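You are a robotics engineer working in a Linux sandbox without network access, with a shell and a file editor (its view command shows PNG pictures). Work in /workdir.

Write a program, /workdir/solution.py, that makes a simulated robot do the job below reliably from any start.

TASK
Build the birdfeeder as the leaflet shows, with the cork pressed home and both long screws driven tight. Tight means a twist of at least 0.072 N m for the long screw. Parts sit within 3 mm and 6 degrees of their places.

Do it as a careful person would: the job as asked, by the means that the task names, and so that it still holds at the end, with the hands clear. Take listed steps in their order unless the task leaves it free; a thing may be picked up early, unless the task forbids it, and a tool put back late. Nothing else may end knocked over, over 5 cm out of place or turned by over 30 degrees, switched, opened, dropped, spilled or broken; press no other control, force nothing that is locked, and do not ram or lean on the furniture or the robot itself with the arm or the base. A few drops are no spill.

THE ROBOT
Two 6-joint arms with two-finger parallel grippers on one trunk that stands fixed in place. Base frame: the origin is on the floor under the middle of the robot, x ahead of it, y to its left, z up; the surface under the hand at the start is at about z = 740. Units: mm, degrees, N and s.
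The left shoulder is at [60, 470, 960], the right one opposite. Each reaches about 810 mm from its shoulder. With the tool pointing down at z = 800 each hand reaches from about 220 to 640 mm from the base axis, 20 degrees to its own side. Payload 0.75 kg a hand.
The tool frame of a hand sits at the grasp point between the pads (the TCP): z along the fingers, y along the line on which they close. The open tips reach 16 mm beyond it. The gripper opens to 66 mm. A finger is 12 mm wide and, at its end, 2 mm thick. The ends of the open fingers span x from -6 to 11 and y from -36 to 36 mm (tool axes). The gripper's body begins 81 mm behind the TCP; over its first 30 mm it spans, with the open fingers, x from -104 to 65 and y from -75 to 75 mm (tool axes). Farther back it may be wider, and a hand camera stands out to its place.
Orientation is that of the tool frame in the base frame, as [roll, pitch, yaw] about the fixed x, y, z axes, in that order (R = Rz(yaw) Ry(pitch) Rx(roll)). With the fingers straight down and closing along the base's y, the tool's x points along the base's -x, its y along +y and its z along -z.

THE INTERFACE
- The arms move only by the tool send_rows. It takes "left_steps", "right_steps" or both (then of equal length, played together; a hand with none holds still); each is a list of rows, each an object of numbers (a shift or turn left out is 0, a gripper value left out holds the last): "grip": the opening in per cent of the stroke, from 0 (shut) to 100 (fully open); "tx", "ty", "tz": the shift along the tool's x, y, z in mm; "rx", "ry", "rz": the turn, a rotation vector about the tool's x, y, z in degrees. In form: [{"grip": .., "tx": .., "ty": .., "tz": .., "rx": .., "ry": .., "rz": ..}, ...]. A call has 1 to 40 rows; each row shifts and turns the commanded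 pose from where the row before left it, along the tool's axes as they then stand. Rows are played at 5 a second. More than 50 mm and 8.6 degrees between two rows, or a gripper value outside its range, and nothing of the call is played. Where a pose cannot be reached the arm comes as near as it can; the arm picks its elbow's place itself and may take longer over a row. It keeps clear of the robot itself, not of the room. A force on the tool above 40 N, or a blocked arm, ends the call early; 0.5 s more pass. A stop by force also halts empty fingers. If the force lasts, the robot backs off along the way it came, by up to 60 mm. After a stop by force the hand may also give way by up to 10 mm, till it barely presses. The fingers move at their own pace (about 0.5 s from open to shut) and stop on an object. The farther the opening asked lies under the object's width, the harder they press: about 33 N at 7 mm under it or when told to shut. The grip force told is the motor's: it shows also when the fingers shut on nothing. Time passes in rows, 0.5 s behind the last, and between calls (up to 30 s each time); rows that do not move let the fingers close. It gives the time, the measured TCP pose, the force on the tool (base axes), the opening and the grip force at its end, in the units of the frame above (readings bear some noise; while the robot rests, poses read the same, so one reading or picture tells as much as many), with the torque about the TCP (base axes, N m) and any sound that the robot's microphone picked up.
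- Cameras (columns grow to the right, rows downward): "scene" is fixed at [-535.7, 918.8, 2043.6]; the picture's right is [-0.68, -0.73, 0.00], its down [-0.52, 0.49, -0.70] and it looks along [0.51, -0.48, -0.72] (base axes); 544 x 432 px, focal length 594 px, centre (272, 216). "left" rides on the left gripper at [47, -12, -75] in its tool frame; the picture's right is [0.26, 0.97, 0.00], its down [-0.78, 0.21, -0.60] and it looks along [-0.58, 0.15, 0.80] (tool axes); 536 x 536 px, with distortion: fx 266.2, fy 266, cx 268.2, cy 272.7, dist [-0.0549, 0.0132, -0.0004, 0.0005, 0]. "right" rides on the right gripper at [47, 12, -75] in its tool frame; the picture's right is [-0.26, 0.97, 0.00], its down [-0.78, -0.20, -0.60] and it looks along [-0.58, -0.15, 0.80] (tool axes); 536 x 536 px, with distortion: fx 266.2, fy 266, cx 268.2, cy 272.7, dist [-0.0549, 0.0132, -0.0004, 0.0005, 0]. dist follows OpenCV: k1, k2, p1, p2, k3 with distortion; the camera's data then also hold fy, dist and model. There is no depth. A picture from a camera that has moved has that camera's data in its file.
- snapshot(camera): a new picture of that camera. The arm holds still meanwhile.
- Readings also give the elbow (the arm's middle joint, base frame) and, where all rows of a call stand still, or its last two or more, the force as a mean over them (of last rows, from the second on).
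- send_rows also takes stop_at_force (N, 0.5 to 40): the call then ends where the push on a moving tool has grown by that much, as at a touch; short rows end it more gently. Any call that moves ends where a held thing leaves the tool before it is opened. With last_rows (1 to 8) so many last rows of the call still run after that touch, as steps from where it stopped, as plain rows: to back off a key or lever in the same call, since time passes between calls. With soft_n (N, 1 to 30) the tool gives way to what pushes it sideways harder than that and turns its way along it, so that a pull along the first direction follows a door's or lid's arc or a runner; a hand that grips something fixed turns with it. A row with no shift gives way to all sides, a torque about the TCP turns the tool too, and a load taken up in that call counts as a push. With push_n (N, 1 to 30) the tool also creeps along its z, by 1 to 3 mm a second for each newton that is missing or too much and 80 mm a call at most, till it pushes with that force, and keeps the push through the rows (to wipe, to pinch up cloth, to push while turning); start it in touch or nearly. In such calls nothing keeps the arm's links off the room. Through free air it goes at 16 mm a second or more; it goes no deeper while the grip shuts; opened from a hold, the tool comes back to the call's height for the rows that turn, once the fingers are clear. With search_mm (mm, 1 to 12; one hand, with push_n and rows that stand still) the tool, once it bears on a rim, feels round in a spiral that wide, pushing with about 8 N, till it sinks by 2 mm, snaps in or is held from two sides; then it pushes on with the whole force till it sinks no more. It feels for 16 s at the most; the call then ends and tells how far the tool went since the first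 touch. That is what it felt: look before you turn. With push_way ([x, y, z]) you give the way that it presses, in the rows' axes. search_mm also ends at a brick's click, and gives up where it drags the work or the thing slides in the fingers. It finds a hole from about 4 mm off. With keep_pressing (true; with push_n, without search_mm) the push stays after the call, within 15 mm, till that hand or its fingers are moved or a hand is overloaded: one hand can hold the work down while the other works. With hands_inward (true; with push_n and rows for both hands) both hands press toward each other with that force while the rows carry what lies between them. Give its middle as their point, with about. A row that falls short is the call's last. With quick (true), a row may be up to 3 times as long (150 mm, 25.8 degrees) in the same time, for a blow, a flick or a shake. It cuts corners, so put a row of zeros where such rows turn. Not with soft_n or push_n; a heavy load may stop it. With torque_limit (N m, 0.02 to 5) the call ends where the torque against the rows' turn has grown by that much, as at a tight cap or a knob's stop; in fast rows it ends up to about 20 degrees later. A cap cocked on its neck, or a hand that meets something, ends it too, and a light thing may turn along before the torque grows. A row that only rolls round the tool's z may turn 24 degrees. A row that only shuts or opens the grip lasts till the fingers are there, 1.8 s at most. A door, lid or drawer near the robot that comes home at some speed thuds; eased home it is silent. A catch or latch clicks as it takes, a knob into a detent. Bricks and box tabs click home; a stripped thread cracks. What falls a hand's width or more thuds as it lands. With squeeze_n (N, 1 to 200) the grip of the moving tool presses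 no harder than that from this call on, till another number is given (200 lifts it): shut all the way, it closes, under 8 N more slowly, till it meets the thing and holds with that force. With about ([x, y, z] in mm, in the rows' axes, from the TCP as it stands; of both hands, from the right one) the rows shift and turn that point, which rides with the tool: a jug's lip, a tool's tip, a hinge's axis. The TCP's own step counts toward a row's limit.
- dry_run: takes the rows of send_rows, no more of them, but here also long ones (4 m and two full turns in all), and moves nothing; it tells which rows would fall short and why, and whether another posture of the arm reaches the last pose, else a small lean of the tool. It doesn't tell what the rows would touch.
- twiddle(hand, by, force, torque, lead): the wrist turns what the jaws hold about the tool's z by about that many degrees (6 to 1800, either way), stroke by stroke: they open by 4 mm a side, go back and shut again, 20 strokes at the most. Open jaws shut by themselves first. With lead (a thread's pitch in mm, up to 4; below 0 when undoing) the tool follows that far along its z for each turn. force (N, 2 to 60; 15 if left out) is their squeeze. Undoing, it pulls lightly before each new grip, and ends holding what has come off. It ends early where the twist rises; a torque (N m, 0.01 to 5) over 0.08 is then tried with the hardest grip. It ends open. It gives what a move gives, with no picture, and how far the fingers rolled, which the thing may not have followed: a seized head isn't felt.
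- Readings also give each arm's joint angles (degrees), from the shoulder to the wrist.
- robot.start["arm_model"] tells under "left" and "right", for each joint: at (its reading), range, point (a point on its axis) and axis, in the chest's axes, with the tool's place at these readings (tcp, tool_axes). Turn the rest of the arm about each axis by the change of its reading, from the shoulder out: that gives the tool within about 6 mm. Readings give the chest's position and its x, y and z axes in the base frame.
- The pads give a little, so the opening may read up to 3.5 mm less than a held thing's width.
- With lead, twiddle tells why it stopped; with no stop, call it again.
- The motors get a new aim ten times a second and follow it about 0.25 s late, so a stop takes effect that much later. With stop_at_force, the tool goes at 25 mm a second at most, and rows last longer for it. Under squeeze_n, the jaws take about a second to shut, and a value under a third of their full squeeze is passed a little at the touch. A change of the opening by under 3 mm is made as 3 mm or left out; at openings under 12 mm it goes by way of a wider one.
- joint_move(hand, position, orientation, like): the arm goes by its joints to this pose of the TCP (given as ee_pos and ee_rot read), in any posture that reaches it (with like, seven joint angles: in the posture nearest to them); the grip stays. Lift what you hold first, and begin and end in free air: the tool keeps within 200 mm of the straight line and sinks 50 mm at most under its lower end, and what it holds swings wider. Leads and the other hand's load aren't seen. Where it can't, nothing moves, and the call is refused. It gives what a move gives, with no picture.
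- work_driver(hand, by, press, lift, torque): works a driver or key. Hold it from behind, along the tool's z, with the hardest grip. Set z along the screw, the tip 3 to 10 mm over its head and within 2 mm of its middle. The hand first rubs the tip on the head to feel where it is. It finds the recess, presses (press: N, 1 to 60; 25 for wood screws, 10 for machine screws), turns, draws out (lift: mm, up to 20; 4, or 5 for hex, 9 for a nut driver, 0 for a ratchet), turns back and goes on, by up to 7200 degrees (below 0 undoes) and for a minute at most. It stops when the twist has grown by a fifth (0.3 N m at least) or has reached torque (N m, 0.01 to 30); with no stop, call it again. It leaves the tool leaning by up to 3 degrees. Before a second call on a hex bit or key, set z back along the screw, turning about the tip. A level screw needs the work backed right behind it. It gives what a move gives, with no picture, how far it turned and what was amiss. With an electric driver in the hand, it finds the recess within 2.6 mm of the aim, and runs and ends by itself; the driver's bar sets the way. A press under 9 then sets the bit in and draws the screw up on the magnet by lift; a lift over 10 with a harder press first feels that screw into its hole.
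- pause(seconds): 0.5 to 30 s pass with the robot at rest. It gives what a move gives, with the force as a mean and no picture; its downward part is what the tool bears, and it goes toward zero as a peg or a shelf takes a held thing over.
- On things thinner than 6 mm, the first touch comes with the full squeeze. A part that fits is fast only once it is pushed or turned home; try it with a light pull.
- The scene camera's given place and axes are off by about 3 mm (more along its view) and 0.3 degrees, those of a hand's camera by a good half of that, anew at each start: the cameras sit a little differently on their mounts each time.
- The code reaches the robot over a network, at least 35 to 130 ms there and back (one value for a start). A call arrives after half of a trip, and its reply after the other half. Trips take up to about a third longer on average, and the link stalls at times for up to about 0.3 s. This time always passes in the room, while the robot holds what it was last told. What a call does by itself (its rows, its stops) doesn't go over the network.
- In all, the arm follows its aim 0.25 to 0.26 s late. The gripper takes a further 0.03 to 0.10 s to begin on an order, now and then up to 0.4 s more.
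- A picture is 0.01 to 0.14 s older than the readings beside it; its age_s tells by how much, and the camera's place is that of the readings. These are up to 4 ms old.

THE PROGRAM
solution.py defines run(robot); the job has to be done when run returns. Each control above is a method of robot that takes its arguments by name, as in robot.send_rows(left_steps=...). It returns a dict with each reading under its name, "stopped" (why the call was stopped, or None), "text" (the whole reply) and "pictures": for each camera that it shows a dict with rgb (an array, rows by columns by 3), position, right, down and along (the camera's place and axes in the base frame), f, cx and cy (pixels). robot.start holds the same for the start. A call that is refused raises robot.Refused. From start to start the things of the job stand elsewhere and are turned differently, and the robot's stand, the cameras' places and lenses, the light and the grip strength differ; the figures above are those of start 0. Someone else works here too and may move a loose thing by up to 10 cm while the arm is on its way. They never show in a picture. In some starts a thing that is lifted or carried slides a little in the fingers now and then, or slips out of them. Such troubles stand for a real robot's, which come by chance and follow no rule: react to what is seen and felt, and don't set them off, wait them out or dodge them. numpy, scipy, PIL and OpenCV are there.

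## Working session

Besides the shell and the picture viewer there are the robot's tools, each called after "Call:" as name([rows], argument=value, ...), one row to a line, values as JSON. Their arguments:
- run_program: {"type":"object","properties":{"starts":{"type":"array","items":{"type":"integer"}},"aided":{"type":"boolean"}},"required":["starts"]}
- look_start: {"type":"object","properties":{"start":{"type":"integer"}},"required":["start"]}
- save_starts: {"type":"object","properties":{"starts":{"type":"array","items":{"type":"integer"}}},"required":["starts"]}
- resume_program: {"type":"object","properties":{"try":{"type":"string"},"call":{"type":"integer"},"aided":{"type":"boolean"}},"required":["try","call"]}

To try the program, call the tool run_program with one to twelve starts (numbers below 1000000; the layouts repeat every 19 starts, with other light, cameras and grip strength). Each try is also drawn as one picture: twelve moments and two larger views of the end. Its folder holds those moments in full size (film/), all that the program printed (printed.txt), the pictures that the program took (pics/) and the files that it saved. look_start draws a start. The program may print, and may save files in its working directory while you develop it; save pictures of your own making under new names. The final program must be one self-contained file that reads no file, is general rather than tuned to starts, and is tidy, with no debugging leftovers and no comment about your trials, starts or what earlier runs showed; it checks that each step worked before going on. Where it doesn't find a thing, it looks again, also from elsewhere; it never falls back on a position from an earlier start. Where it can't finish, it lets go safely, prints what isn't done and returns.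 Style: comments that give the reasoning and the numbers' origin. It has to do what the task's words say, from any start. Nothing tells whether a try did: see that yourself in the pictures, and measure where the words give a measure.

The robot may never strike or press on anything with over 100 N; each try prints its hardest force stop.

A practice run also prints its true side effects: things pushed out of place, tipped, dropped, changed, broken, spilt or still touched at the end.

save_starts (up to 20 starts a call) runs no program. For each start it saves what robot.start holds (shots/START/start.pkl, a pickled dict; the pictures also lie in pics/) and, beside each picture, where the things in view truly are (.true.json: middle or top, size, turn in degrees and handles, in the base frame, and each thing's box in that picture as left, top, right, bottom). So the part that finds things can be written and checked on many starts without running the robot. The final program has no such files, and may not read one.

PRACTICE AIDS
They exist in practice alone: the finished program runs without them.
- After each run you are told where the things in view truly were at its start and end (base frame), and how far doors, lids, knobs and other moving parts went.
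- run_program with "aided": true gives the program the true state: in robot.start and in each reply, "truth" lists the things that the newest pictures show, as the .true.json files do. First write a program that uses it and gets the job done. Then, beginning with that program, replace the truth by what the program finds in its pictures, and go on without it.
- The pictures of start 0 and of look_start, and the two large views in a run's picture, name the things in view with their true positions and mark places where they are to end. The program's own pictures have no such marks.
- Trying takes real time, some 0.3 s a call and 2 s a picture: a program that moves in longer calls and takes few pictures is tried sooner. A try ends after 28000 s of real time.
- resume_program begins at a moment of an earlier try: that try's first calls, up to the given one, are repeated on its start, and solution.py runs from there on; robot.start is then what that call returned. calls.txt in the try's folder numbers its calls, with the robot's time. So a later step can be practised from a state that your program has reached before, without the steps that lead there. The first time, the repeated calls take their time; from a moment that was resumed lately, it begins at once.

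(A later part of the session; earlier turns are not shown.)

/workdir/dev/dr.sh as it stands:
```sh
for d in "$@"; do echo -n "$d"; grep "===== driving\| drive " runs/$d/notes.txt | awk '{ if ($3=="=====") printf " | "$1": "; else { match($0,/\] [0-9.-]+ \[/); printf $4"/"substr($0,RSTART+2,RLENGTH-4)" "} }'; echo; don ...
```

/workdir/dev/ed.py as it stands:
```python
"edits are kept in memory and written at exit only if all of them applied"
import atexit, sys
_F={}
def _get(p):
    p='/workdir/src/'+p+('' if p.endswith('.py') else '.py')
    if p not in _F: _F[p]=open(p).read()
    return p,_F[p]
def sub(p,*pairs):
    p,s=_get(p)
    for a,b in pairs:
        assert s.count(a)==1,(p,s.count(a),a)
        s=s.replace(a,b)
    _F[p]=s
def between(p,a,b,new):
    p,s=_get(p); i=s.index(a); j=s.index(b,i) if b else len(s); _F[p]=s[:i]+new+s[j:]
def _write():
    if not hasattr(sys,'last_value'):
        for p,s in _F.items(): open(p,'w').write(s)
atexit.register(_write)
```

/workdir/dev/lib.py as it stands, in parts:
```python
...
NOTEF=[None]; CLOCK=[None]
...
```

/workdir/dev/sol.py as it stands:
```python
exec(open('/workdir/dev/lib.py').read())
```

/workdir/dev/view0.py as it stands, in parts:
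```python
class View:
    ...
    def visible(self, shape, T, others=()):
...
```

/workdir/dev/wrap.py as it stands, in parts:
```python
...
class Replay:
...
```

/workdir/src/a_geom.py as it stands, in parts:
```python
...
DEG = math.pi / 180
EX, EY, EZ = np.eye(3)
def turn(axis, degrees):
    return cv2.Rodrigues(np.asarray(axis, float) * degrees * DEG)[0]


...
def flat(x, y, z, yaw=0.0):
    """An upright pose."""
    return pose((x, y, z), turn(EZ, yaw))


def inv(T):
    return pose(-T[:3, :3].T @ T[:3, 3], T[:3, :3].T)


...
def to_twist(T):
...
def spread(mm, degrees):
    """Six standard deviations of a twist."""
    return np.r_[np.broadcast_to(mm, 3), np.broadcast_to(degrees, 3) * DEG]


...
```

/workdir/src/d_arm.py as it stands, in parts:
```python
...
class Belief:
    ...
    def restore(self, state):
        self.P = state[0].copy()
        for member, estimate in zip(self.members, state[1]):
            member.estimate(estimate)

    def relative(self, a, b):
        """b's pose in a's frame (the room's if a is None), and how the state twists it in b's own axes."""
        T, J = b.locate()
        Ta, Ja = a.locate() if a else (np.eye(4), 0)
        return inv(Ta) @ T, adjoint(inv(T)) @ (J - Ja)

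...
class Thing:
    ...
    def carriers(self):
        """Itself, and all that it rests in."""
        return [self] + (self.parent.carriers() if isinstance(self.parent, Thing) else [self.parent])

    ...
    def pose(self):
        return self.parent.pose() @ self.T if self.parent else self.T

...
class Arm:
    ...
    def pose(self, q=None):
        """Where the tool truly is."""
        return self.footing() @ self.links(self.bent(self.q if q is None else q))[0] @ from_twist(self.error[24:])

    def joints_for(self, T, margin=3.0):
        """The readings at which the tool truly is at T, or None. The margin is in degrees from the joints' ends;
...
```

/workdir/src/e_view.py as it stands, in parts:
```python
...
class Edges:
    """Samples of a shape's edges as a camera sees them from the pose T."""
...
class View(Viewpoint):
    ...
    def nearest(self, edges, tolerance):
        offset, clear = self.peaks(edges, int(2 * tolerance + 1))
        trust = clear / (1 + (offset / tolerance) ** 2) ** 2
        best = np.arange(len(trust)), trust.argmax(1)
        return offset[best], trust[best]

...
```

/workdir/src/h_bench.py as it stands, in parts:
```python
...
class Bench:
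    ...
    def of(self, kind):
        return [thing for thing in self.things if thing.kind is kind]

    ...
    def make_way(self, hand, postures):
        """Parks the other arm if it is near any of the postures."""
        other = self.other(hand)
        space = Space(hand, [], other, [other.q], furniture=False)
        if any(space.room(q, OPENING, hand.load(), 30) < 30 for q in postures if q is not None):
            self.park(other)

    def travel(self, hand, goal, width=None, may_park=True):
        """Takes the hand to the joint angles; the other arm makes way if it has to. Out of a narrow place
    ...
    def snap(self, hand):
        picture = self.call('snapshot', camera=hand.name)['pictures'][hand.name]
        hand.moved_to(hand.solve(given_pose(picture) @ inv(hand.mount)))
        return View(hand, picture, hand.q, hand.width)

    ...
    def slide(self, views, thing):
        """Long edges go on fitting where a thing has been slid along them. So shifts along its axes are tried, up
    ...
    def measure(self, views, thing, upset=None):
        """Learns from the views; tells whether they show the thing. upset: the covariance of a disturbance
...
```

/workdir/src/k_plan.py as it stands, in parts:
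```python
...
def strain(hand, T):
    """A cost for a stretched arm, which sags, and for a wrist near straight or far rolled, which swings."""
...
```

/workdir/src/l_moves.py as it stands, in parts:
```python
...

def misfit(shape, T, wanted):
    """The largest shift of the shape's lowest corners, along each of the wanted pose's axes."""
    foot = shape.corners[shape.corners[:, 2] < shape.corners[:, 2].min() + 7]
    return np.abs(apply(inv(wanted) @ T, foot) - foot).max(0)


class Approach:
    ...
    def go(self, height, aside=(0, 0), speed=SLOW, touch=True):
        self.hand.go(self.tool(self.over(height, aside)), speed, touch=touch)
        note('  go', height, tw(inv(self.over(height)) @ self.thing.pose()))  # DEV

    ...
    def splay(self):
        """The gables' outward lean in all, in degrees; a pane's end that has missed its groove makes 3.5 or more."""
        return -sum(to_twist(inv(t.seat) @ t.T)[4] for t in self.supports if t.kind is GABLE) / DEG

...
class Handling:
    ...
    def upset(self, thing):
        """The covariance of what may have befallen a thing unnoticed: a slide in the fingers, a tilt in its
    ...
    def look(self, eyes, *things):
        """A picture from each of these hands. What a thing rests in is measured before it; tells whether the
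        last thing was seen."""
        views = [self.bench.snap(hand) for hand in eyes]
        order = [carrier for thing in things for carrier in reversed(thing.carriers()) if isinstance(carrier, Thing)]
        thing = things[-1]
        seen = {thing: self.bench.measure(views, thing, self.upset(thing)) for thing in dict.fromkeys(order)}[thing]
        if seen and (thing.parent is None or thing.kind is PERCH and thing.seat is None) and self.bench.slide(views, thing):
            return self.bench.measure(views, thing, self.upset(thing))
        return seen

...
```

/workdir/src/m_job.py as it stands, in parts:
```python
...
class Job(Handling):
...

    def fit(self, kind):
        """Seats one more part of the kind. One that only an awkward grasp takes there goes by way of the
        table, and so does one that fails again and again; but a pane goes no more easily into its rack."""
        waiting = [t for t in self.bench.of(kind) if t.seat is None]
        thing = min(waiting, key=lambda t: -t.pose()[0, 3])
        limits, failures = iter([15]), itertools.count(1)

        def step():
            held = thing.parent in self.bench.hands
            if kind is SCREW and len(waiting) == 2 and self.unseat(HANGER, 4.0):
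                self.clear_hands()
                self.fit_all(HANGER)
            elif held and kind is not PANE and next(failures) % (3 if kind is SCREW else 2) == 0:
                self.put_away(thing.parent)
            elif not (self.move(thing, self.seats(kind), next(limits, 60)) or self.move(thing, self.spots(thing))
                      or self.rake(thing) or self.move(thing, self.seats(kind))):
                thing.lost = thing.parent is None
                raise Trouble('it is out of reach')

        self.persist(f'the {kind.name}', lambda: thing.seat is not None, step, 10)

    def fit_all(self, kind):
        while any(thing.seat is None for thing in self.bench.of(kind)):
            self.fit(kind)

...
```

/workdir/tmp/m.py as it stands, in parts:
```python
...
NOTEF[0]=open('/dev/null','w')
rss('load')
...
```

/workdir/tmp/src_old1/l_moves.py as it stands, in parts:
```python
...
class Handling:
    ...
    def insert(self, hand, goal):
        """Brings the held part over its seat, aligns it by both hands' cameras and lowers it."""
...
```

View /workdir/tmp/a.png

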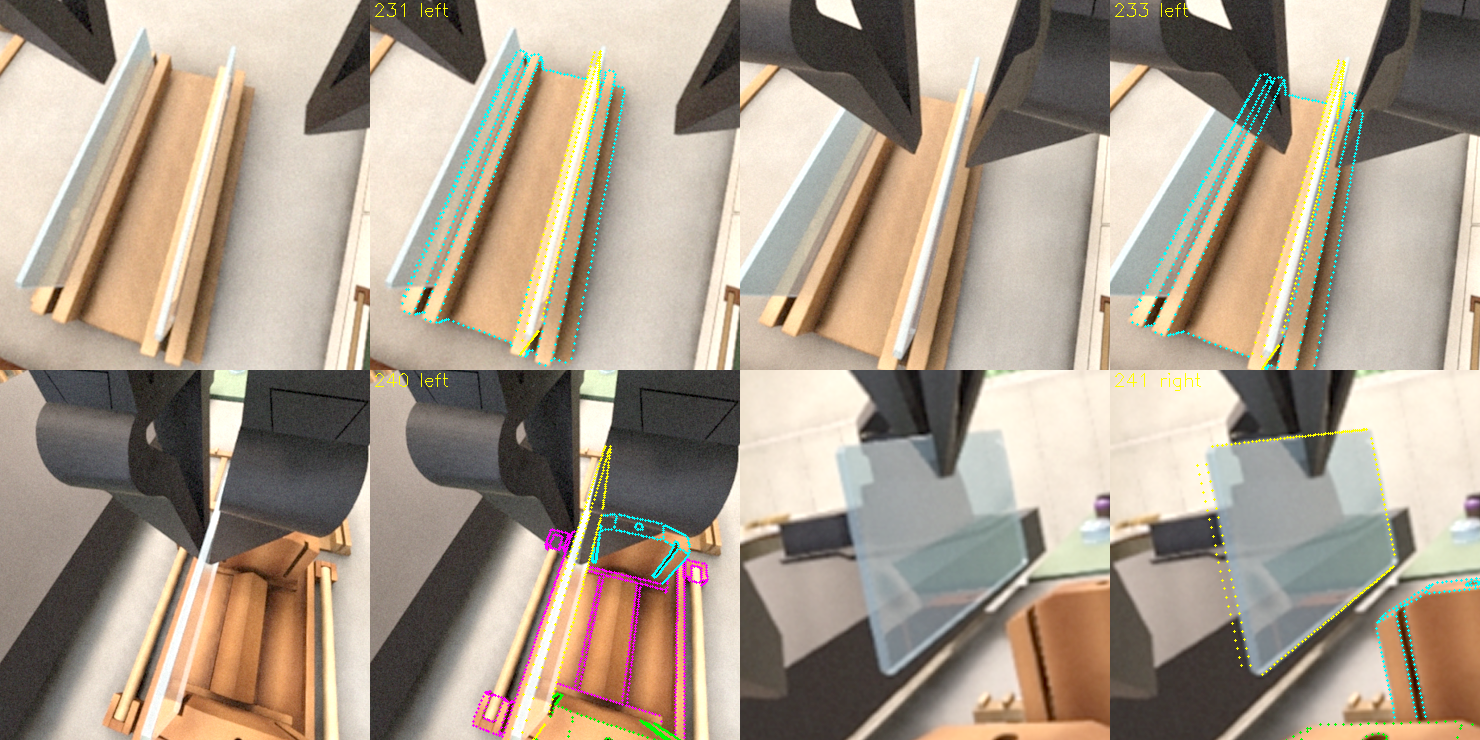

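```bash
cd /workdir && sed -n '/    def slide/,$p' src/h_bench.py; cat dev/rp.py | head -40; grep -n "^PANE" -B3 -A6 src/c_parts.py
```

```text
    def slide(self, views, thing):
        """Long edges go on fitting where a thing has been slid along them. So shifts along its axes are tried, up
        to the 10 cm that someone may move it: edges that show count for a shift, those that are due against it.
        Tells whether one was clearly better, and then has the thing there."""
        sights = [(view, self.belief.relative(view, thing)[0], self.screens(view, thing)) for view in views]

        def merit(shift):
            total = 0.0
            for view, T, screens in sights:
                rows = view.visible(thing.shape, T @ pose(shift), screens, stride=2)
                if len(rows):
                    edges = Edges(view.lens, rows, T @ pose(shift), 2 * thing.shape.step)
                    total += 4 * (view.nearest(edges, 1.5)[1] - 0.7 * thing.kind.least * view.arm.clarity) @ edges.share
            return total

        slides = [by * axis for axis in (EX, EY)[:1 if thing.kind is PERCH else 2] for by in range(-102, 103, 4) if abs(by) > 4]
        here, (best, k) = merit(np.zeros(3)), max((merit(shift), k) for k, shift in enumerate(slides))
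        note('  slide', thing.kind.name, int(here), int(best), slides[k][:2])  # DEV
        if best < here + 0.05 * abs(here) + 5:
            return False
        thing.T = thing.T @ pose(slides[k])
        self.belief.loosen(thing.block, np.r_[3 * np.abs(unit(slides[k])), 0, 0, 0])
        return True

    def measure(self, views, thing, upset=None):
        """Learns from the views; tells whether they show the thing. upset: the covariance of a disturbance
        that it may have had, which is believed only if it brings clearly more edges to fit."""
        before = self.belief.state()
        was = [self.belief.relative(view, thing)[0] for view in views]  # DEV
        length = self.absorb(views, thing)
        # The larger a thing, the more of its edges may fit somewhere by chance.
        chance = 2 * math.sqrt(thing.shape.half[:2].prod()) / 3
        needed = max(1.12 * length + 15 if thing.seat is None else 1.2 * length + 15 + chance, FEWEST + chance)
        best = self.belief.state()
        steady = length  # DEV
        for first in range(0 if upset is None else len(views)):
            self.belief.restore(before)
            self.belief.loosen(thing.block, upset)
            moved = self.absorb(views[first:] + views[:first], thing)
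            if moved > needed:
                length, needed, best = moved, moved, self.belief.state()
        self.belief.restore(best)
        note('  see', ''.join(view.arm.name[0] for view in views), thing.kind.name, 'MOVED %d >' % steady if steady != length else '', int(length), tw(inv(was[0]) @ self.belief.relative(views[0], thing)[0]))  # DEV
        for k, view in enumerate(views): record(len(views) - 1 - k, thing.kind.name, was[k], self.belief.relative(view, thing)[0])  # DEV
        return length > 0
"python dev/rp.py RUN ck until [patch]: replays a run from a checkpoint with the present code; notes to stdout"
import sys; sys.path.insert(0,'/workdir/dev')
import glob, sol, harness, wrap as W
run=glob.glob('/workdir/runs/'+sys.argv[1]+'*')[0]; n=int(sys.argv[2])
R=W.Replay(run,min(int(sys.argv[3]),len(W.load(run))-1)); R.n=n; R.last=next(l[2] for l in R.L[n::-1] if 'left_ee_pos' in l[2])
job=harness.restore(f'{run}/ck{n}.pk',R); sol.CLOCK[0]=R; sol.NOTEF[0]=sys.stdout
for h in job.bench.hands: h.__dict__.setdefault('played',0)
if len(sys.argv)>4: exec(sys.argv[4],vars(sol),{'job':job})
try: job.run()
except R.End as e: print('END',e)
107-                            [((-102, 0, 0), (102, 0, 0), 6, 6)], step=2),
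108-             'pale', 0.28, 0.015, entry=10, rests=(pose((0, 0, 6)), pose((0, 0, 15.7))))
109-GABLE = Kind('gable', gable_shape(), 'wood', 0.3, 0.09, symmetry=360, entry=9)
110:PANE = Kind('pane', Shape([box(-71.4, 71.4, -1.5, 1.5, 0, 68)], step=2.5,
111-                          skip=lambda x, y, z: (np.abs(x) > 68) & (np.abs(z - 34) > 31)),
112-            'grey', 0.22, 0.035, lift=32, entry=72)
113-ROOF = Kind('roof', roof_shape(), 'green', 0.4, 0.2, entry=6)
114-CORK = Kind('cork', Shape([drum(17, 2, 12, 23.3), drum(11.3, 2, 0, 12)],
115-                          [((0, 0, 23.2), EZ, 16.9, False), ((0, 0, 12.3), -EZ, 16.9, False)],
116-                          [((0, 0, 13), (0, 0, 22), 17, 17)], step=1.5), 'pale', 0.28, 0.005, symmetry=15, entry=12)
--
120-                            [((0, 0, 2), (0, 0, 127), 2.35, 2.35), ((0, 0, 128), (0, 0, 132), 4.5, 4.5)], step=2),
121-             'grey', 0.18, 0.013, symmetry=15, lift=68, entry=RIDGE + FOOT - FLOOR)
122-DRIVER = Kind('driver', driver_shape(), 'red', 0.18, 0.3, lift=78, rests=(pose((0, 0, 6)),))
123:PANE_RACK = Kind('pane rack', pane_rack_shape(), 'pale', 0.33)
124-PERCH_RACK = Kind('perch rack', perch_rack_shape(), 'pale', 0.3)
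125-SCREW_BLOCK = Kind('screw block', Shape([box(-46, 46, -20.3, 20.3, 0, 62)], skip=on_table), 'pale', 0.3)
126-DRIVER_BLOCK = Kind('driver block', Shape([box(-96, 96, -32, 32, 0, 70)],
127-                                          [((s * 41.5, 0, 70), EZ, 4, True) for s in SIGNS], skip=on_table), 'pale', 0.3)
128-HAND_DRIVER = Kind('hand driver', Shape([drum(18, 2, 90, 197), drum(3, 2, 70, 90)]), 'pale', 1.0)
129-LEAFLET = Kind('leaflet', Shape([Prism([(-96, 0), (96, 0), (57, 265)], 0, -210, 210, False)], step=6,
```

```bash
cd /workdir && cat > tmp/t.py <<'EOF'
import sys; sys.path.insert(0,'/workdir/dev')
import glob, re, sol, harness, wrap as W, numpy as np
from sol import *
sol.NOTEF[0]=open('/dev/null','w')
class Done(Exception): pass
orig=sol.Handling.look
def look(self,eyes,*things):
    thing=things[-1]
    if not (thing.kind is PANE and len(eyes)==2 and thing.parent in self.bench.hands): return orig(self,eyes,*things)
    views=[self.bench.snap(h) for h in eyes]
    order = [c for t in things for c in reversed(t.carriers()) if isinstance(c, Thing)]
    for t in dict.fromkeys(order): self.bench.measure(views,t,self.upset(t))
    b=self.bench
    sights=[(v,b.belief.relative(v,thing)[0],b.screens(v,thing)) for v in views]
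    def merit(shift):
        total=0
        for view,T,screens in sights:
            rows=view.visible(thing.shape,T@pose(shift),screens,stride=2)
            if len(rows):
                e=Edges(view.lens,rows,T@pose(shift),2*thing.shape.step)
                total+=4*(view.nearest(e,1.5)[1]-0.7*thing.kind.least*view.arm.clarity)@e.share
        return total
    print(' '.join('%4d'%merit(by*EX) for by in range(-10,11,2)),end='')
    raise Done()
sol.Handling.look=look
for run in sorted(glob.glob('/workdir/runs/05[56]_*')):
    ns=[int(l.split()[0]) for l in open(run+'/notes.txt') if '===== the pane' in l][:2]
    for n in ns:
        R=W.Replay(run,n+30); R.n=n; R.last=next(l[2] for l in R.L[n::-1] if 'left_ee_pos' in l[2])
        job=harness.restore(f'{run}/ck{n}.pk',R); sol.CLOCK[0]=R
        print(run[-12:],n,end=' ')
        try: job.fit(PANE)
        except Done: pass
        except Exception as e: print('ERR',repr(e)[:60],end='')
        print()
EOF
time python tmp/t.py 2>&1 | cut -c1-120
```

```text
055_start153 198  272  289  304  309  349  389  331  278  260  249  234
055_start153 228  237  247  249  268  242  340  234  230  234  192  176
055_start154 207  249  255  244  260  265  310  287  272  282  276  271
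055_start154 238  274  273  280  293  306  384  297  284  284  275  262
055_start155 250  196  213  210  260  239  318  231  229  193  178  154
055_start155 283  278  297  284  297  318  366  302  277  278  278  284
055_start156 216  236  246  249  281  251  348  260  247  240  196  190
055_start156 249  253  258  275  277  300  358  283  274  270  262  264
055_start157 196  229  232  255  262  301  335  284  246  226  217  209
055_start157 228  233  233  244  250  264  338  251  242  243  262  245
055_start158 197  208  216  218  260  225  321  219  224  213  172  158
055_start158 226  276  298  290  287  300  357  304  285  267  254  283
055_start159 187  197  193  213  218  259  284  219  201  183  177  173
055_start159 218  254  241  251  251  245  338  253  229  233  220  231
055_start160 223  203  198  201  203  209  259  221  220  199  195  198
055_start160 253  230  232  249  283  289  313  262  252  251  250  251
055_start161 229  191  204  200  251  222  321  221  217  186  161  156
055_start161 260  248  256  257  252  280  342  282  250  232  237  223
055_start162 221  316  326  328  341  337  416  348  328  333  315  309
055_start162 253  292  296  304  301  310  412  309  296  292  289  280
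055_start163 221  235  240  247  276  250  338  245  242  231  200  198
055_start163 251  271  264  285  282  298  402  282  285  270  285  276
055_start164 240  265  270  282  305  302  349  316  256  255  261  257
055_start164 270  263  268  273  267  324  377  310  254  239  236  226
056_start165 211  302  298  313  324  337  444  324  289  275  268  264
056_start165 241  264  257  271  263  271  323  264  259  256  242  248
056_start166 192  226  233  242  271  262  327  255  218  213  211  206
056_start166 224  251  254  241  242  295  354  296  225  218  206  210
056_start167 218  261  262  274  269  319  362  282  240  232  221  222
056_start167 247  243  243  259  260  270  355  262  265  248  244  248
056_start168 187  172  174  193  206  263  292  207  193  190  185  179
056_start168 214  184  178  183  201  215  259  184  169  159  157  168
056_start169 199  237  244  267  266  311  336  278  253  232  231  218
056_start169 230  190  183  216  233  221  306  215  197  188  160  155
056_start170 199  175  193  207  233  225  249  235  210  207  192  182
056_start170 230  278  279  275  284  322  354  271  250  244  245  243
056_start171 206  247  249  254  265  269  340  273  247  253  243  238
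056_start171 238  251  270  259  262  278  305  286  255  240  240  221
056_start172 186  240  243  246  254  248  328  258  255  251  229  235
056_start172 218  242  244  241  250  250  313  266  239  259  233  243
056_start173 223  244  257  260  284  323  363  308  251  231  219  209
056_start173 254  195  210  226  229  205  304  209  202  196  149  141
056_start174 261  189  200  203  249  228  307  219  210  181  163  154
056_start174 292  246  237  246  256  263  333  306  260  251  252  270
056_start175 200  160  163  179  183  245  272  188  162  153  151  146
056_start175 232  252  251  251  251  269  356  257  245  243  227  231
056_start180 227  200  204  207  205  217  279  241  301  228  202  199
056_start180 271 ERR Trouble('gave up on the pane')
real	2m0.505s
user	1m55.208s
sys	0m2.154s
```

```bash
cd /workdir && cat > tmp/e.py <<'EOF'
exec(open('dev/ed.py').read())
sub('h_bench.py', ('''        slides = [by * axis for axis in (EX, EY)[:1 if thing.kind is PERCH else 2] for by in range(-102, 103, 4) if abs(by) > 4]
''', '''        # A pane is only ever misjudged by a little: in its rack, where it is seen edge on.
        steps = range(-12, 13) if thing.kind is PANE else range(-102, 103, 4)
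        slides = [by * axis for axis in (EX, EY)[:1 if thing.kind in (PERCH, PANE) else 2] for by in steps if abs(by) > 2]
'''))
sub('l_moves.py', ('''        if seen and (thing.parent is None or thing.kind is PERCH and thing.seat is None) and self.bench.slide(views, thing):
''', '''        long = thing.seat is None and (thing.kind is PERCH or thing.kind is PANE and len(views) > 1)
        if seen and (thing.parent is None or long) and self.bench.slide(views, thing):
'''),
('''def misfit(shape''', '''def lean_of(gable):
    """How far a seated gable leans outward, in degrees."""
    return -to_twist(inv(gable.seat) @ gable.T)[4] / DEG


def misfit(shape'''),
("return -sum(to_twist(inv(t.seat) @ t.T)[4] for t in self.supports if t.kind is GABLE) / DEG", "return sum(lean_of(t) for t in self.supports if t.kind is GABLE)"))
sub('m_job.py', ('''    def fit(self, kind):
''', '''    def right_up(self, hand, gable):
        """Pushed out by over 6 degrees, a gable may jam in its pocket. The held pane, turned flat to it and
        15 mm down its outer face, strokes it upright. They touch 10.5 mm from the gable's middle."""
        def tool(lean, yaw, out, up):
            contact = pose((-10.5 - out, 0, GABLE_HEIGHT + up), turn(EY, lean))
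            return self.base.pose() @ gable.seat @ contact @ flat(0, 0, -15, yaw) @ inv(hand.held.T)

        clear = GABLE_HEIGHT * lean_of(gable) * DEG + 8
        ways = [[tool(lean, yaw, *at) for at in ((clear, 40), (clear, 0), (-1, 0), (8, 0), (8, 40))]
                for lean in (0, 15, 25) for yaw in (-90, 90)]
        way = min(ways, key=lambda poses: max(strain(hand, T) for T in poses))
        postures = [hand.joints_for(T) for T in way]
        self.bench.make_way(hand, postures)
        self.bench.travel(hand, postures[0])
        for T in way[1:]:
            hand.go(T, STEADY / 2)
        gable.put(self.base, gable.seat, spread(0.4, (0.3, 2, 0.3)))

    def fit(self, kind):
'''),
('''                self.fit_all(HANGER)
            elif held and kind is not PANE''', '''                self.fit_all(HANGER)
            elif held and kind is PANE and max(map(lean_of, self.bench.of(GABLE))) > 6:
                self.right_up(thing.parent, max(self.bench.of(GABLE), key=lean_of))
            elif held and kind is not PANE'''))
EOF
python tmp/e.py; echo '{"troubles":8,"resume":"056_start180/ck271.pk","stage":5,"stop":"the cork"}' > tmp/cfg.json; grep -n '"stop"\|stop' dev/harness.py | head; grep -n "^def turn" -A4 src/a_geom.py
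```

```text
24:    stop=cfg().get('stop'); ctypes.CDLL('libc.so.6').malloc_trim(0)
26:    if stop and stop in what: raise Stop
58:    except Stop: print('stopped by cfg')
26:def turn(axis, degrees):
27-    return cv2.Rodrigues(np.asarray(axis, float) * degrees * DEG)[0]
28-
29-
30-def pose(at=(0, 0, 0), axes=None):
```

Call:
resume_program(try="056_start180", call=271, aided=true)

```text
start 180: the program ran to its end; ended at 1076 s after 239 calls; force stops 0; side effects: none; picture: runs/057_start180/film.png
truly, at the start (base frame, mm): feeder base middle [366.0, -57.0, 754.0], turned -94.0 degrees; seed wedge middle [198.0, 43.0, 756.0], turned -91.0 degrees; feeder gable middle [414.0, 361.0, 790.0], turned -69.0 degrees; clear pane middle [410.0, 215.0, 782.0], turned -90.0 degrees; feeder perch middle [188.0, 228.0, 746.0], turned -92.0 degrees; feeder gable middle [259.0, 395.0, 790.0], turned -65.0 degrees; clear pane middle [470.0, 215.0, 782.0], turned -90.0 degrees; feeder perch middle [323.0, 230.0, 746.0], turned -92.0 degrees; green feeder roof middle [251.0, -312.0, 761.0], turned -89.0 degrees; feeder hanger middle [408.0, -365.0, 771.0], turned -74.0 degrees; filler cork middle [418.0, -236.0, 752.0], turned -179.0 degrees; long screw middle [480.0, -210.0, 812.0], turned -90.0 degrees; long screw middle [480.0, -260.0, 812.0], turned -90.0 degrees; electric cross screwdriver middle [479.0, -382.0, 899.0], turned -90.0 degrees; way bar (green end pushed in: it drives in; red: o middle [474.0, -382.0, 848.0], slid to 5.0 (shut -5.0, open 5.0); cross screwdriver middle [480.0, -466.0, 841.0], turned -90.0 degrees
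truly, at the end (base frame, mm): feeder base middle [351.0, -6.0, 754.0], turned -91.0 degrees; seed wedge middle [351.0, -7.0, 772.0], turned -91.0 degrees; feeder gable middle [352.0, 76.0, 807.0], turned -91.0 degrees; clear pane middle [410.0, 215.0, 782.0], turned -90.0 degrees; feeder perch middle [257.0, -6.0, 756.0], turned -91.0 degrees; feeder gable middle [349.0, -81.0, 806.0], turned 89.0 degrees; clear pane middle [470.0, 210.0, 782.0], turned -90.0 degrees; feeder perch middle [445.0, -8.0, 756.0], turned 89.0 degrees; green feeder roof middle [251.0, -312.0, 761.0], turned -89.0 degrees; feeder hanger middle [408.0, -365.0, 771.0], turned -74.0 degrees; filler cork middle [418.0, -236.0, 752.0], turned -179.0 degrees; electric cross screwdriver middle [479.0, -382.0, 899.0], turned -90.0 degrees; cross screwdriver middle [480.0, -466.0, 841.0], turned -90.0 degrees; way bar (green end pushed in: it drives in; red: o middle [474.0, -382.0, 848.0], slid to 5.0 (shut -5.0, open 5.0); electric cross screwdriver shaft middle [480.0, -382.0, 795.0], turned to 0.0 degrees (shut 0.0, open 360.0)
truly, parts that move: way bar (green end pushed in: it drives in; red: o slides from -5 (shut) to 5 (open) mm: 5 at the start, 5 to 5 on the way, 5 at the end; electric cross screwdriver shaft turns from 0 (shut) to 360 (open) degrees: 0 at the start, 0 to 0 on the way, 0 at the end
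resumed 056_start180/ck271.pk
Stopped: gave up on the pane. Not done: fitting the pane, fitting the roof, fitting the cork, pressing the cork, fitting the hanger, fitting the screw, driving the screws.
putting the pane away: the pane does not go in
putting the pane away: the pane does not go in
putting the pane away: the pane does not go in
calls 510 sim 1076 real 394 cpu 31 MB 121
```

```bash
cd /workdir; grep -v " see " runs/057_start180/notes.txt | head -40 | cut -c1-140; python dev/tr.py 057_start180 271 340 "feeder gable,clear pane" | cut -c1-200 | head -60
```

```text
271  678 ===== the pane
271  678 plan pane left cost 0.29 grasp [0. 0. 0.]  goal [307.7 -4.9 778.5] 89.29 0
271  678 ===== the pane
271  678 plan pane left cost 0.29 grasp [0. 0. 0.]  goal [307.7 -4.9 778.5] 89.29 0
271  678 ===== the pane
271  678 plan pane left cost 0.29 grasp [0. 0. 0.]  goal [307.7 -4.9 778.5] 89.29 0
271  678 ===== the pane
271  678 plan pane left cost 0.29 grasp [0. 0. 0.]  goal [307.7 -4.9 778.5] 89.29 0
271  678 ===== the pane
271  678 plan pane left cost 0.29 grasp [0. 0. 0.]  goal [307.7 -4.9 778.5] 89.29 0
271  678 ===== the pane
271  678 plan pane left cost 0.29 grasp [0. 0. 0.]  goal [307.7 -4.9 778.5] 89.29 0
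271  678 ===== the pane
271  678 plan pane left cost 0.29 grasp [0. 0. 0.]  goal [307.7 -4.9 778.5] 89.29 0
271  678 ===== the pane
271  678 plan pane left cost 0.29 grasp [0. 0. 0.]  goal [307.7 -4.9 778.5] 89.29 0
271  678 ===== the pane
271  678 plan pane left cost 0.29 grasp [0. 0. 0.]  goal [307.7 -4.9 778.5] 89.29 0
271  678 ===== the pane
271  678 plan pane left cost 0.29 grasp [0. 0. 0.]  goal [307.7 -4.9 778.5] 89.29 0
271  678 ===== putting the pane away
273  685 watch right 4 [0.92 1.07 1.27]
277  695   slide pane 372 299 [-3. -0.]
277  695   off [ 1.7 0.2 40.1 -0.4 -0.8 -0.4] sd [0.25 0.16 0.25 0.15 0.24 0.15]
278  699   go 22.40 [ 1.31 1.37 -0.61 0.29 -0.11 -0.27]
280  699   slide pane 293 221 [-12. -0.]
280  699   off [ 2.2 1.8 21.8 0.4 -0.3 -0.2] sd [0.19 0.12 0.21 0.13 0.19 0.11]
281  702   go 22.40 [-1.66 -2.5  1.61 -0.21 0.29 0.01]
282  704   go 22.40 [-0.13 0.22 -0.49 0.08 0.07 0.02]
283  706   go 11.90 [-0.93 -1.52 5.73 -0.23 0.26 0.08]
286  709   slide pane 285 199 [-9. -0.]
286  709   off [-0.6 -1.5 21.6 -0.2 0.2 0.1] sd [0.16 0.11 0.19 0.11 0.16 0.1 ]
287  712   go 11.90 [-0.88 -1.53 6.08 -0.31 0.42 0.07]
290  714   slide pane 291 198 [-7. -0.]
290  714   off [-0.9 -1.1 23.3 -0.3 0.4 0.2] sd [0.14 0.1 0.18 0.1 0.14 0.08]
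291  718   go 11.90 [-0.26 -0.96 6.25 -0.36 0.29 -0.04]
293  722   go 22.40 [ 0.8  1.65 -0.59 0.15 0.1  0. ]
295  722   slide pane 275 195 [-12. -0.]
295  722   off [ 1.6 2.4 22.  0.2 -0.1 0.1] sd [0.13 0.09 0.17 0.1 0.13 0.08]
296  724   go 22.40 [ 0.82 1.07 -0.27 0.14 0.  -0.03]
271 star ===== the pane; plan pane left cost 0.29 grasp [0. 0. 0.] goal [307.7 -4.9 778.5] 89.29 0; ===== the pane; plan pane left cost 0.29 grasp [0. 0. 0.] goal [307.7 -4.9 778. || fee(-82 -0 67 y0 
272 join  || fee(-82 -0 67 y0 t9) fee(75 -1 66 y0 t0) cle(2 -35 184 y0 t0)
273 send  || fee(-82 -0 67 y0 t9) fee(75 -1 66 y0 t0)
277 snap  see lr pane MOVED 404 > 499 [ 0.28 -0.46 0.13 -0.33 -0.48 -0.17];  slide pane 372 299 [-3. -0.];  off [ 1.7 0.2 40.1 -0.4 -0.8 -0.4] sd [0.25 0.16 0.25 0.15 0.24 0.15] 
278 send  go 22.40 [ 1.31 1.37 -0.61 0.29 -0.11 -0.27] 
280 snap  slide pane 293 221 [-12. -0.];  off [ 2.2 1.8 21.8 0.4 -0.3 -0.2] sd [0.19 0.12 0.21 0.13 0.19 0.11] 
281 send  go 22.40 [-1.66 -2.5 1.61 -0.21 0.29 0.01] 
282 send  go 22.40 [-0.13 0.22 -0.49 0.08 0.07 0.02] 
283 send  go 11.90 [-0.93 -1.52 5.73 -0.23 0.26 0.08] 
286 snap  slide pane 285 199 [-9. -0.];  off [-0.6 -1.5 21.6 -0.2 0.2 0.1] sd [0.16 0.11 0.19 0.11 0.16 0.1 ] 
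287 send  go 11.90 [-0.88 -1.53 6.08 -0.31 0.42 0.07] 
290 snap  slide pane 291 198 [-7. -0.];  off [-0.9 -1.1 23.3 -0.3 0.4 0.2] sd [0.14 0.1 0.18 0.1 0.14 0.08] 
291 send  go 11.90 [-0.26 -0.96 6.25 -0.36 0.29 -0.04] 
293 send  go 22.40 [ 0.8 1.65 -0.59 0.15 0.1 0. ] 
295 snap  slide pane 275 195 [-12. -0.];  off [ 1.6 2.4 22. 0.2 -0.1 0.1] sd [0.13 0.09 0.17 0.1 0.13 0.08] 
296 send  go 22.40 [ 0.82 1.07 -0.27 0.14 0. -0.03] 
297 send  go 11.90 [-0.86 -1.64 6.2 -0.37 0.29 -0.06] 
300 snap  slide pane 297 209 [-3. -0.];  off [-0.1 -0.4 23. -0.2 0.1 0. ] sd [0.12 0.08 0.16 0.09 0.12 0.07] 
301 send  go 11.90 [-1.95 -2.45 6.09 -0.42 0.35 0.04] 
304 send  go 22.40 [ 0.27 -0.2 0.25 0.2 0.06 0.16] 
306 snap  slide pane 312 228 [-10. -0.];  off [ 1.1 0.5 22.7 0.2 -0.1 0.2] sd [0.12 0.08 0.16 0.09 0.11 0.07] 
307 send  go 22.40 [-0.72 -1.95 0.59 -0.2 0.37 -0. ] 
308 send  go 22.40 [ 2.14 1.6 -1.02 0.49 -0.13 -0.13] 
309 send  go 22.40 [ 0.13 -1.39 0.6 -0.1 0.07 -0.13] 
310 send  go 11.90 [-0.49 -3.23 6. -0.51 0.23 0.14] 
312 send  go 22.40 [-0.74 1.33 -0.91 -0.11 -0.06 -0.2 ] 
314 snap  slide pane 286 214 [-12. -0.];  off [ 0.2 2.1 21.6 -0.1 -0.2 -0.1] sd [0.12 0.08 0.16 0.09 0.1 0.06] 
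315 send  go 22.40 [-0.45 1.07 -0.06 0.01 -0.06 -0.12] 
316 send  go 11.90 [-1.37 -0.96 6.16 -0.3 0.22 0.04] 
319 snap  slide pane 295 213 [-3. -0.];  off [-0.8 -0.6 22.1 -0.3 0. 0. ] sd [0.11 0.08 0.15 0.08 0.1 0.06] 
320 send  go 11.90 [-1.67 -2.8 6.07 -0.48 0.31 0.03] 
322 send  go 22.40 [ 0.81 0.48 0.42 -0.07 0.03 -0.02] 
324 snap  slide pane 289 202 [-12. -0.];  off [ 1.6 1.1 22.7 -0.1 -0.2 0. ] sd [0.11 0.07 0.15 0.08 0.09 0.06] 
325 send  go 22.40 [ 1.04 0.62 -0.03 0.03 -0.09 -0.03] 
326 send  go 11.90 [ 0.11 -1.36 5.98 -0.38 0.3 0.05] 
327 send TROUBLE putting the pane away the pane does not go in 
328 send ===== putting the pane away 
331 snap  slide pane 302 209 [-4. -0.];  off [ 0.9 1.3 39.9 0. -0.2 0.1] sd [0.11 0.08 0.15 0.08 0.09 0.06] 
332 send  go 22.40 [-0.45 0.66 -0.11 0.14 -0. 0.08] 
334 snap  slide pane 293 207 [-3. -0.];  off [ 0.4 1.1 22.3 0.1 -0.1 0.1] sd [0.1 0.07 0.15 0.08 0.09 0.06] 
336 send  go 22.40 [-0.44 -1.26 0.26 -0.25 -0.01 -0.02] 
337 send  go 11.90 [-0.7 -2.28 6.21 -0.47 0.28 0.04] 
339 send  go 22.40 [ 1.16 0.83 -0.33 0.04 -0. -0.01] 
```

```bash
cd /workdir && cat > tmp/e.py <<'EOF'
exec(open('dev/ed.py').read())
sub('m_job.py', ("thing = min(waiting, key=lambda t: -t.pose()[0, 3])", "thing = max(waiting, key=lambda t: (t.parent in self.bench.hands, t.pose()[0, 3]))"))
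EOF
python tmp/e.py
```

```text
(no output)
```

Call:
resume_program(try="056_start180", call=271, aided=true)

```text
start 180: the program ran to its end; ended at 901 s after 91 calls; force stops 0; side effects: none; picture: runs/058_start180/film.png
truly, at the start (base frame, mm): feeder base middle [366.0, -57.0, 754.0], turned -94.0 degrees; seed wedge middle [198.0, 43.0, 756.0], turned -91.0 degrees; feeder gable middle [414.0, 361.0, 790.0], turned -69.0 degrees; clear pane middle [410.0, 215.0, 782.0], turned -90.0 degrees; feeder perch middle [188.0, 228.0, 746.0], turned -92.0 degrees; feeder gable middle [259.0, 395.0, 790.0], turned -65.0 degrees; clear pane middle [470.0, 215.0, 782.0], turned -90.0 degrees; feeder perch middle [323.0, 230.0, 746.0], turned -92.0 degrees; green feeder roof middle [251.0, -312.0, 761.0], turned -89.0 degrees; feeder hanger middle [408.0, -365.0, 771.0], turned -74.0 degrees; filler cork middle [418.0, -236.0, 752.0], turned -179.0 degrees; long screw middle [480.0, -210.0, 812.0], turned -90.0 degrees; long screw middle [480.0, -260.0, 812.0], turned -90.0 degrees; electric cross screwdriver middle [479.0, -382.0, 899.0], turned -90.0 degrees; way bar (green end pushed in: it drives in; red: o middle [474.0, -382.0, 848.0], slid to 5.0 (shut -5.0, open 5.0); cross screwdriver middle [480.0, -466.0, 841.0], turned -90.0 degrees
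truly, at the end (base frame, mm): feeder base middle [351.0, -6.0, 754.0], turned -91.0 degrees; seed wedge middle [351.0, -7.0, 772.0], turned -91.0 degrees; feeder gable middle [352.0, 69.0, 806.0], turned -91.0 degrees; feeder perch middle [257.0, -6.0, 756.0], turned -91.0 degrees; feeder gable middle [350.0, -81.0, 806.0], turned 89.0 degrees; clear pane middle [314.0, -5.0, 812.0], turned 89.0 degrees; feeder perch middle [445.0, -8.0, 756.0], turned 89.0 degrees; green feeder roof middle [350.0, -5.0, 853.0], turned -91.0 degrees; feeder hanger middle [408.0, -365.0, 771.0], turned -74.0 degrees; filler cork middle [418.0, -236.0, 752.0], turned -179.0 degrees; long screw middle [480.0, -210.0, 812.0], turned -90.0 degrees; long screw middle [480.0, -260.0, 812.0], turned -90.0 degrees; electric cross screwdriver middle [479.0, -382.0, 899.0], turned -90.0 degrees; way bar (green end pushed in: it drives in; red: o middle [474.0, -382.0, 848.0], slid to 5.0 (shut -5.0, open 5.0); electric cross screwdriver shaft middle [480.0, -382.0, 795.0], turned to 0.0 degrees (shut 0.0, open 360.0); leaflet middle [671.0, 258.0, 873.0], turned -100.0 degrees
truly, parts that move: way bar (green end pushed in: it drives in; red: o slides from -5 (shut) to 5 (open) mm: 5 at the start, 5 to 5 on the way, 5 at the end; electric cross screwdriver shaft turns from 0 (shut) to 360 (open) degrees: 0 at the start, 0 to 0 on the way, 0 at the end
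resumed 056_start180/ck271.pk
stopped by cfg
calls 362 sim 901 real 250 cpu 17 MB 122
```

```bash
cd /workdir && python dev/tr.py 058_start180 271 340 "feeder gable,clear pane" | cut -c1-220 | head -40
```

```text
271 star ===== the pane || fee(-82 -0 67 y0 t9) fee(75 -1 66 y0 t0) cle(2 -35 185 y0 t0)
272 join  || fee(-82 -0 67 y0 t9) fee(75 -1 66 y0 t0) cle(2 -35 184 y0 t0)
273 send  || fee(-82 -0 67 y0 t9) fee(75 -1 66 y0 t0) cle(-36 -15 182 y77 t0)
274 send  || fee(-82 -0 67 y0 t9) fee(75 -1 66 y0 t0) cle(-99 -2 175 y-72 t0)
275 send  || fee(-82 -0 67 y0 t9) fee(75 -1 66 y0 t0) cle(-109 -3 174 y-90 t0)
276 send  || fee(-82 -0 67 y0 t9) fee(75 -1 66 y0 t0) cle(-109 -2 133 y-90 t0)
277 send  || fee(-74 -0 66 y0 t1) fee(75 -1 66 y0 t0) cle(-84 -0 134 y-90 t0)
278 send  || fee(-75 -0 66 y0 t0) fee(75 -1 66 y0 t0) cle(-94 -4 134 y-90 t0)
279 send ===== the pane; plan pane left cost 0.41 grasp [0. 0. 0.] odd goal [307.7 -4.9 778.5] -90.71 0 || fee(-75 -0 66 y0 t0) fee(75 -1 66 y0 t0) cle(-92 -3 174 y-90 t0)
280 send  || fee(-75 -0 66 y0 t0) fee(75 -1 66 y0 t0) cle(-92 -2 174 y-90 t0)
281 join  || fee(-75 -0 66 y0 t0) fee(75 -1 66 y0 t0) cle(-92 -3 174 y-90 t0)
282 send  || fee(-75 -0 66 y0 t0) fee(75 -1 66 y0 t0) cle(3 -35 166 y0 t0)
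283 send  || fee(-75 -0 66 y0 t0) fee(75 -1 66 y0 t0) cle(2 -35 166 y0 t0)
285 snap  slide pane 374 279 [-3. -0.];  off [ 1.9 1. 93.9 0.1 -0.1 0.1] sd [0.14 0.12 0.15 0.06 0.1 0.06] 
286 send  || fee(-75 -0 66 y0 t0) fee(75 -1 66 y0 t0) cle(8 -40 156 y0 t6)
288 snap  slide pane 400 292 [-5. -0.];  off [11.1 -3.3 84.1 -0.2 -5.8 -0. ] sd [0.12 0.1 0.14 0.06 0.09 0.05] 
289 send  || fee(-75 -0 66 y0 t0) fee(75 -1 66 y0 t0) cle(6 -39 157 y0 t6)
290 send  || fee(-75 -0 66 y0 t0) fee(75 -1 66 y0 t0) cle(-0 -37 128 y0 t0)
292 snap  slide pane 354 295 [-6. -0.];  off [-0.4 -0.8 55.8 -0. 0.3 0.2] sd [0.11 0.09 0.14 0.06 0.09 0.06];  splay 0.04 
293 send  go 37.20 [ 0.52 0.53 -0.25 0.1 -0.12 -0.26] || fee(-75 -0 66 y0 t0) fee(76 -1 66 y0 t1) cle(2 -36 109 y0 t0)
294 send  go 18.60 [ 0.26 0.1 -0.83 0.05 -0.08 0.03] || fee(-74 -0 66 y0 t0) fee(76 0 66 y1 t0) cle(2 -36 90 y0 t0)
295 send  go 0.00 [-1.18 -0.51 -0.18 -0.1 0.14 -0.01] || fee(-75 -0 66 y0 t0) fee(75 -1 66 y1 t0) cle(-0 -37 72 y0 t0)
297 send  || fee(-75 -0 66 y0 t0) fee(75 -1 66 y1 t0) cle(1 -37 72 y0 t0)
301 snap  slide pane 385 387 [-3. -0.]; seated? pane [0. 0.58 0.62] [ 0.04 -0.52 -0.5 0.17 0.07 0.03]; seated? pane [0. 0.58 0.62] [ 0.04 -0.52 -0.5 0.17 0.07 0.03]; ===== the pan 
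309 send grip pane 1.90 [ 1.24 -0.11 -0.12 0.01 0.21 -0.03] 
312 send  || fee(-75 -0 66 y0 t0) fee(75 -1 66 y1 t0) cle(1 35 166 y0 t0) cle(1 -37 72 y0 t0)
316 snap  slide pane 365 290 [-3. -0.];  off [-0.6 0.9 93.8 0. -0.4 -0.1] sd [0.19 0.13 0.16 0.09 0.16 0.09] 
317 send  || fee(-75 -0 66 y0 t0) fee(75 -1 66 y1 t0) cle(5 39 156 y0 t6) cle(1 -37 72 y0 t0)
319 snap  slide pane 328 289 [-3. -0.];  off [-8.5 -2.5 83.9 0.2 5.5 0.3] sd [0.16 0.12 0.14 0.08 0.12 0.08] || fee(-75 -0 66 y0 t0) fee(75 -1 66 y1 t0) cle(5 38 156 y0 t6) cle(1 -37 72 y0 t0)
320 send  || fee(-74 -0 66 y0 t0) fee(76 0 66 y0 t1) cle(2 36 127 y0 t0) cle(1 -36 72 y0 t0)
322 snap  see lr gable MOVED 0 > 626 [-0.07 -0.34 -0.1 0.15 -1. -0.35];  slide pane 382 315 [3. 0.];  off [-1.6 0.2 55. -0. 0.1 0.1] sd [0.15 0.11 0.14 0.07 0.11 0.07];  splay 1.0 
323 send  go 36.67 [-0.83 -0.36 -0.8 0.09 0.07 0.25] || fee(-74 -0 66 y0 t0) fee(75 0 66 y0 t0) cle(0 36 108 y1 t0) cle(1 -37 72 y0 t0)
324 send  go 18.34 [ 1.44 0.5 -2.57 0.24 -0.24 0.17] || fee(-76 -0 66 y1 t1) fee(75 0 66 y0 t0) cle(-2 35 88 y0 t0) cle(-0 -37 72 y0 t0)
325 send  go 0.00 [-1.2 -1.1 0.05 -0.07 0.16 0.01] || fee(-74 -0 66 y0 t1) fee(75 0 66 y0 t0) cle(1 37 72 y0 t0) cle(1 -37 72 y0 t0)
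326 send  || fee(-75 -0 66 y0 t0) fee(75 0 66 y0 t0) cle(1 36 72 y0 t0) cle(1 -37 72 y0 t0)
331 snap  see lr gable MOVED 0 > 639 [-0.23 -0.02 -0.06 -0.23 0.94 -0.2 ];  slide pane 554 558 [4. 0.]; seated? pane [0. 0.16 0.29] [-0.05 -0.08 -0.27 -0.16 0.03 0.07]; seated? pa 
333 snap  slide roof 352 141 [-6. -0.] 
335 snap  slide roof 322 133 [-6. -0.] 
337 send grip roof 43.40 [-0.19 0.82 -1.02 -0.05 -0.06 0.3 ] 
```

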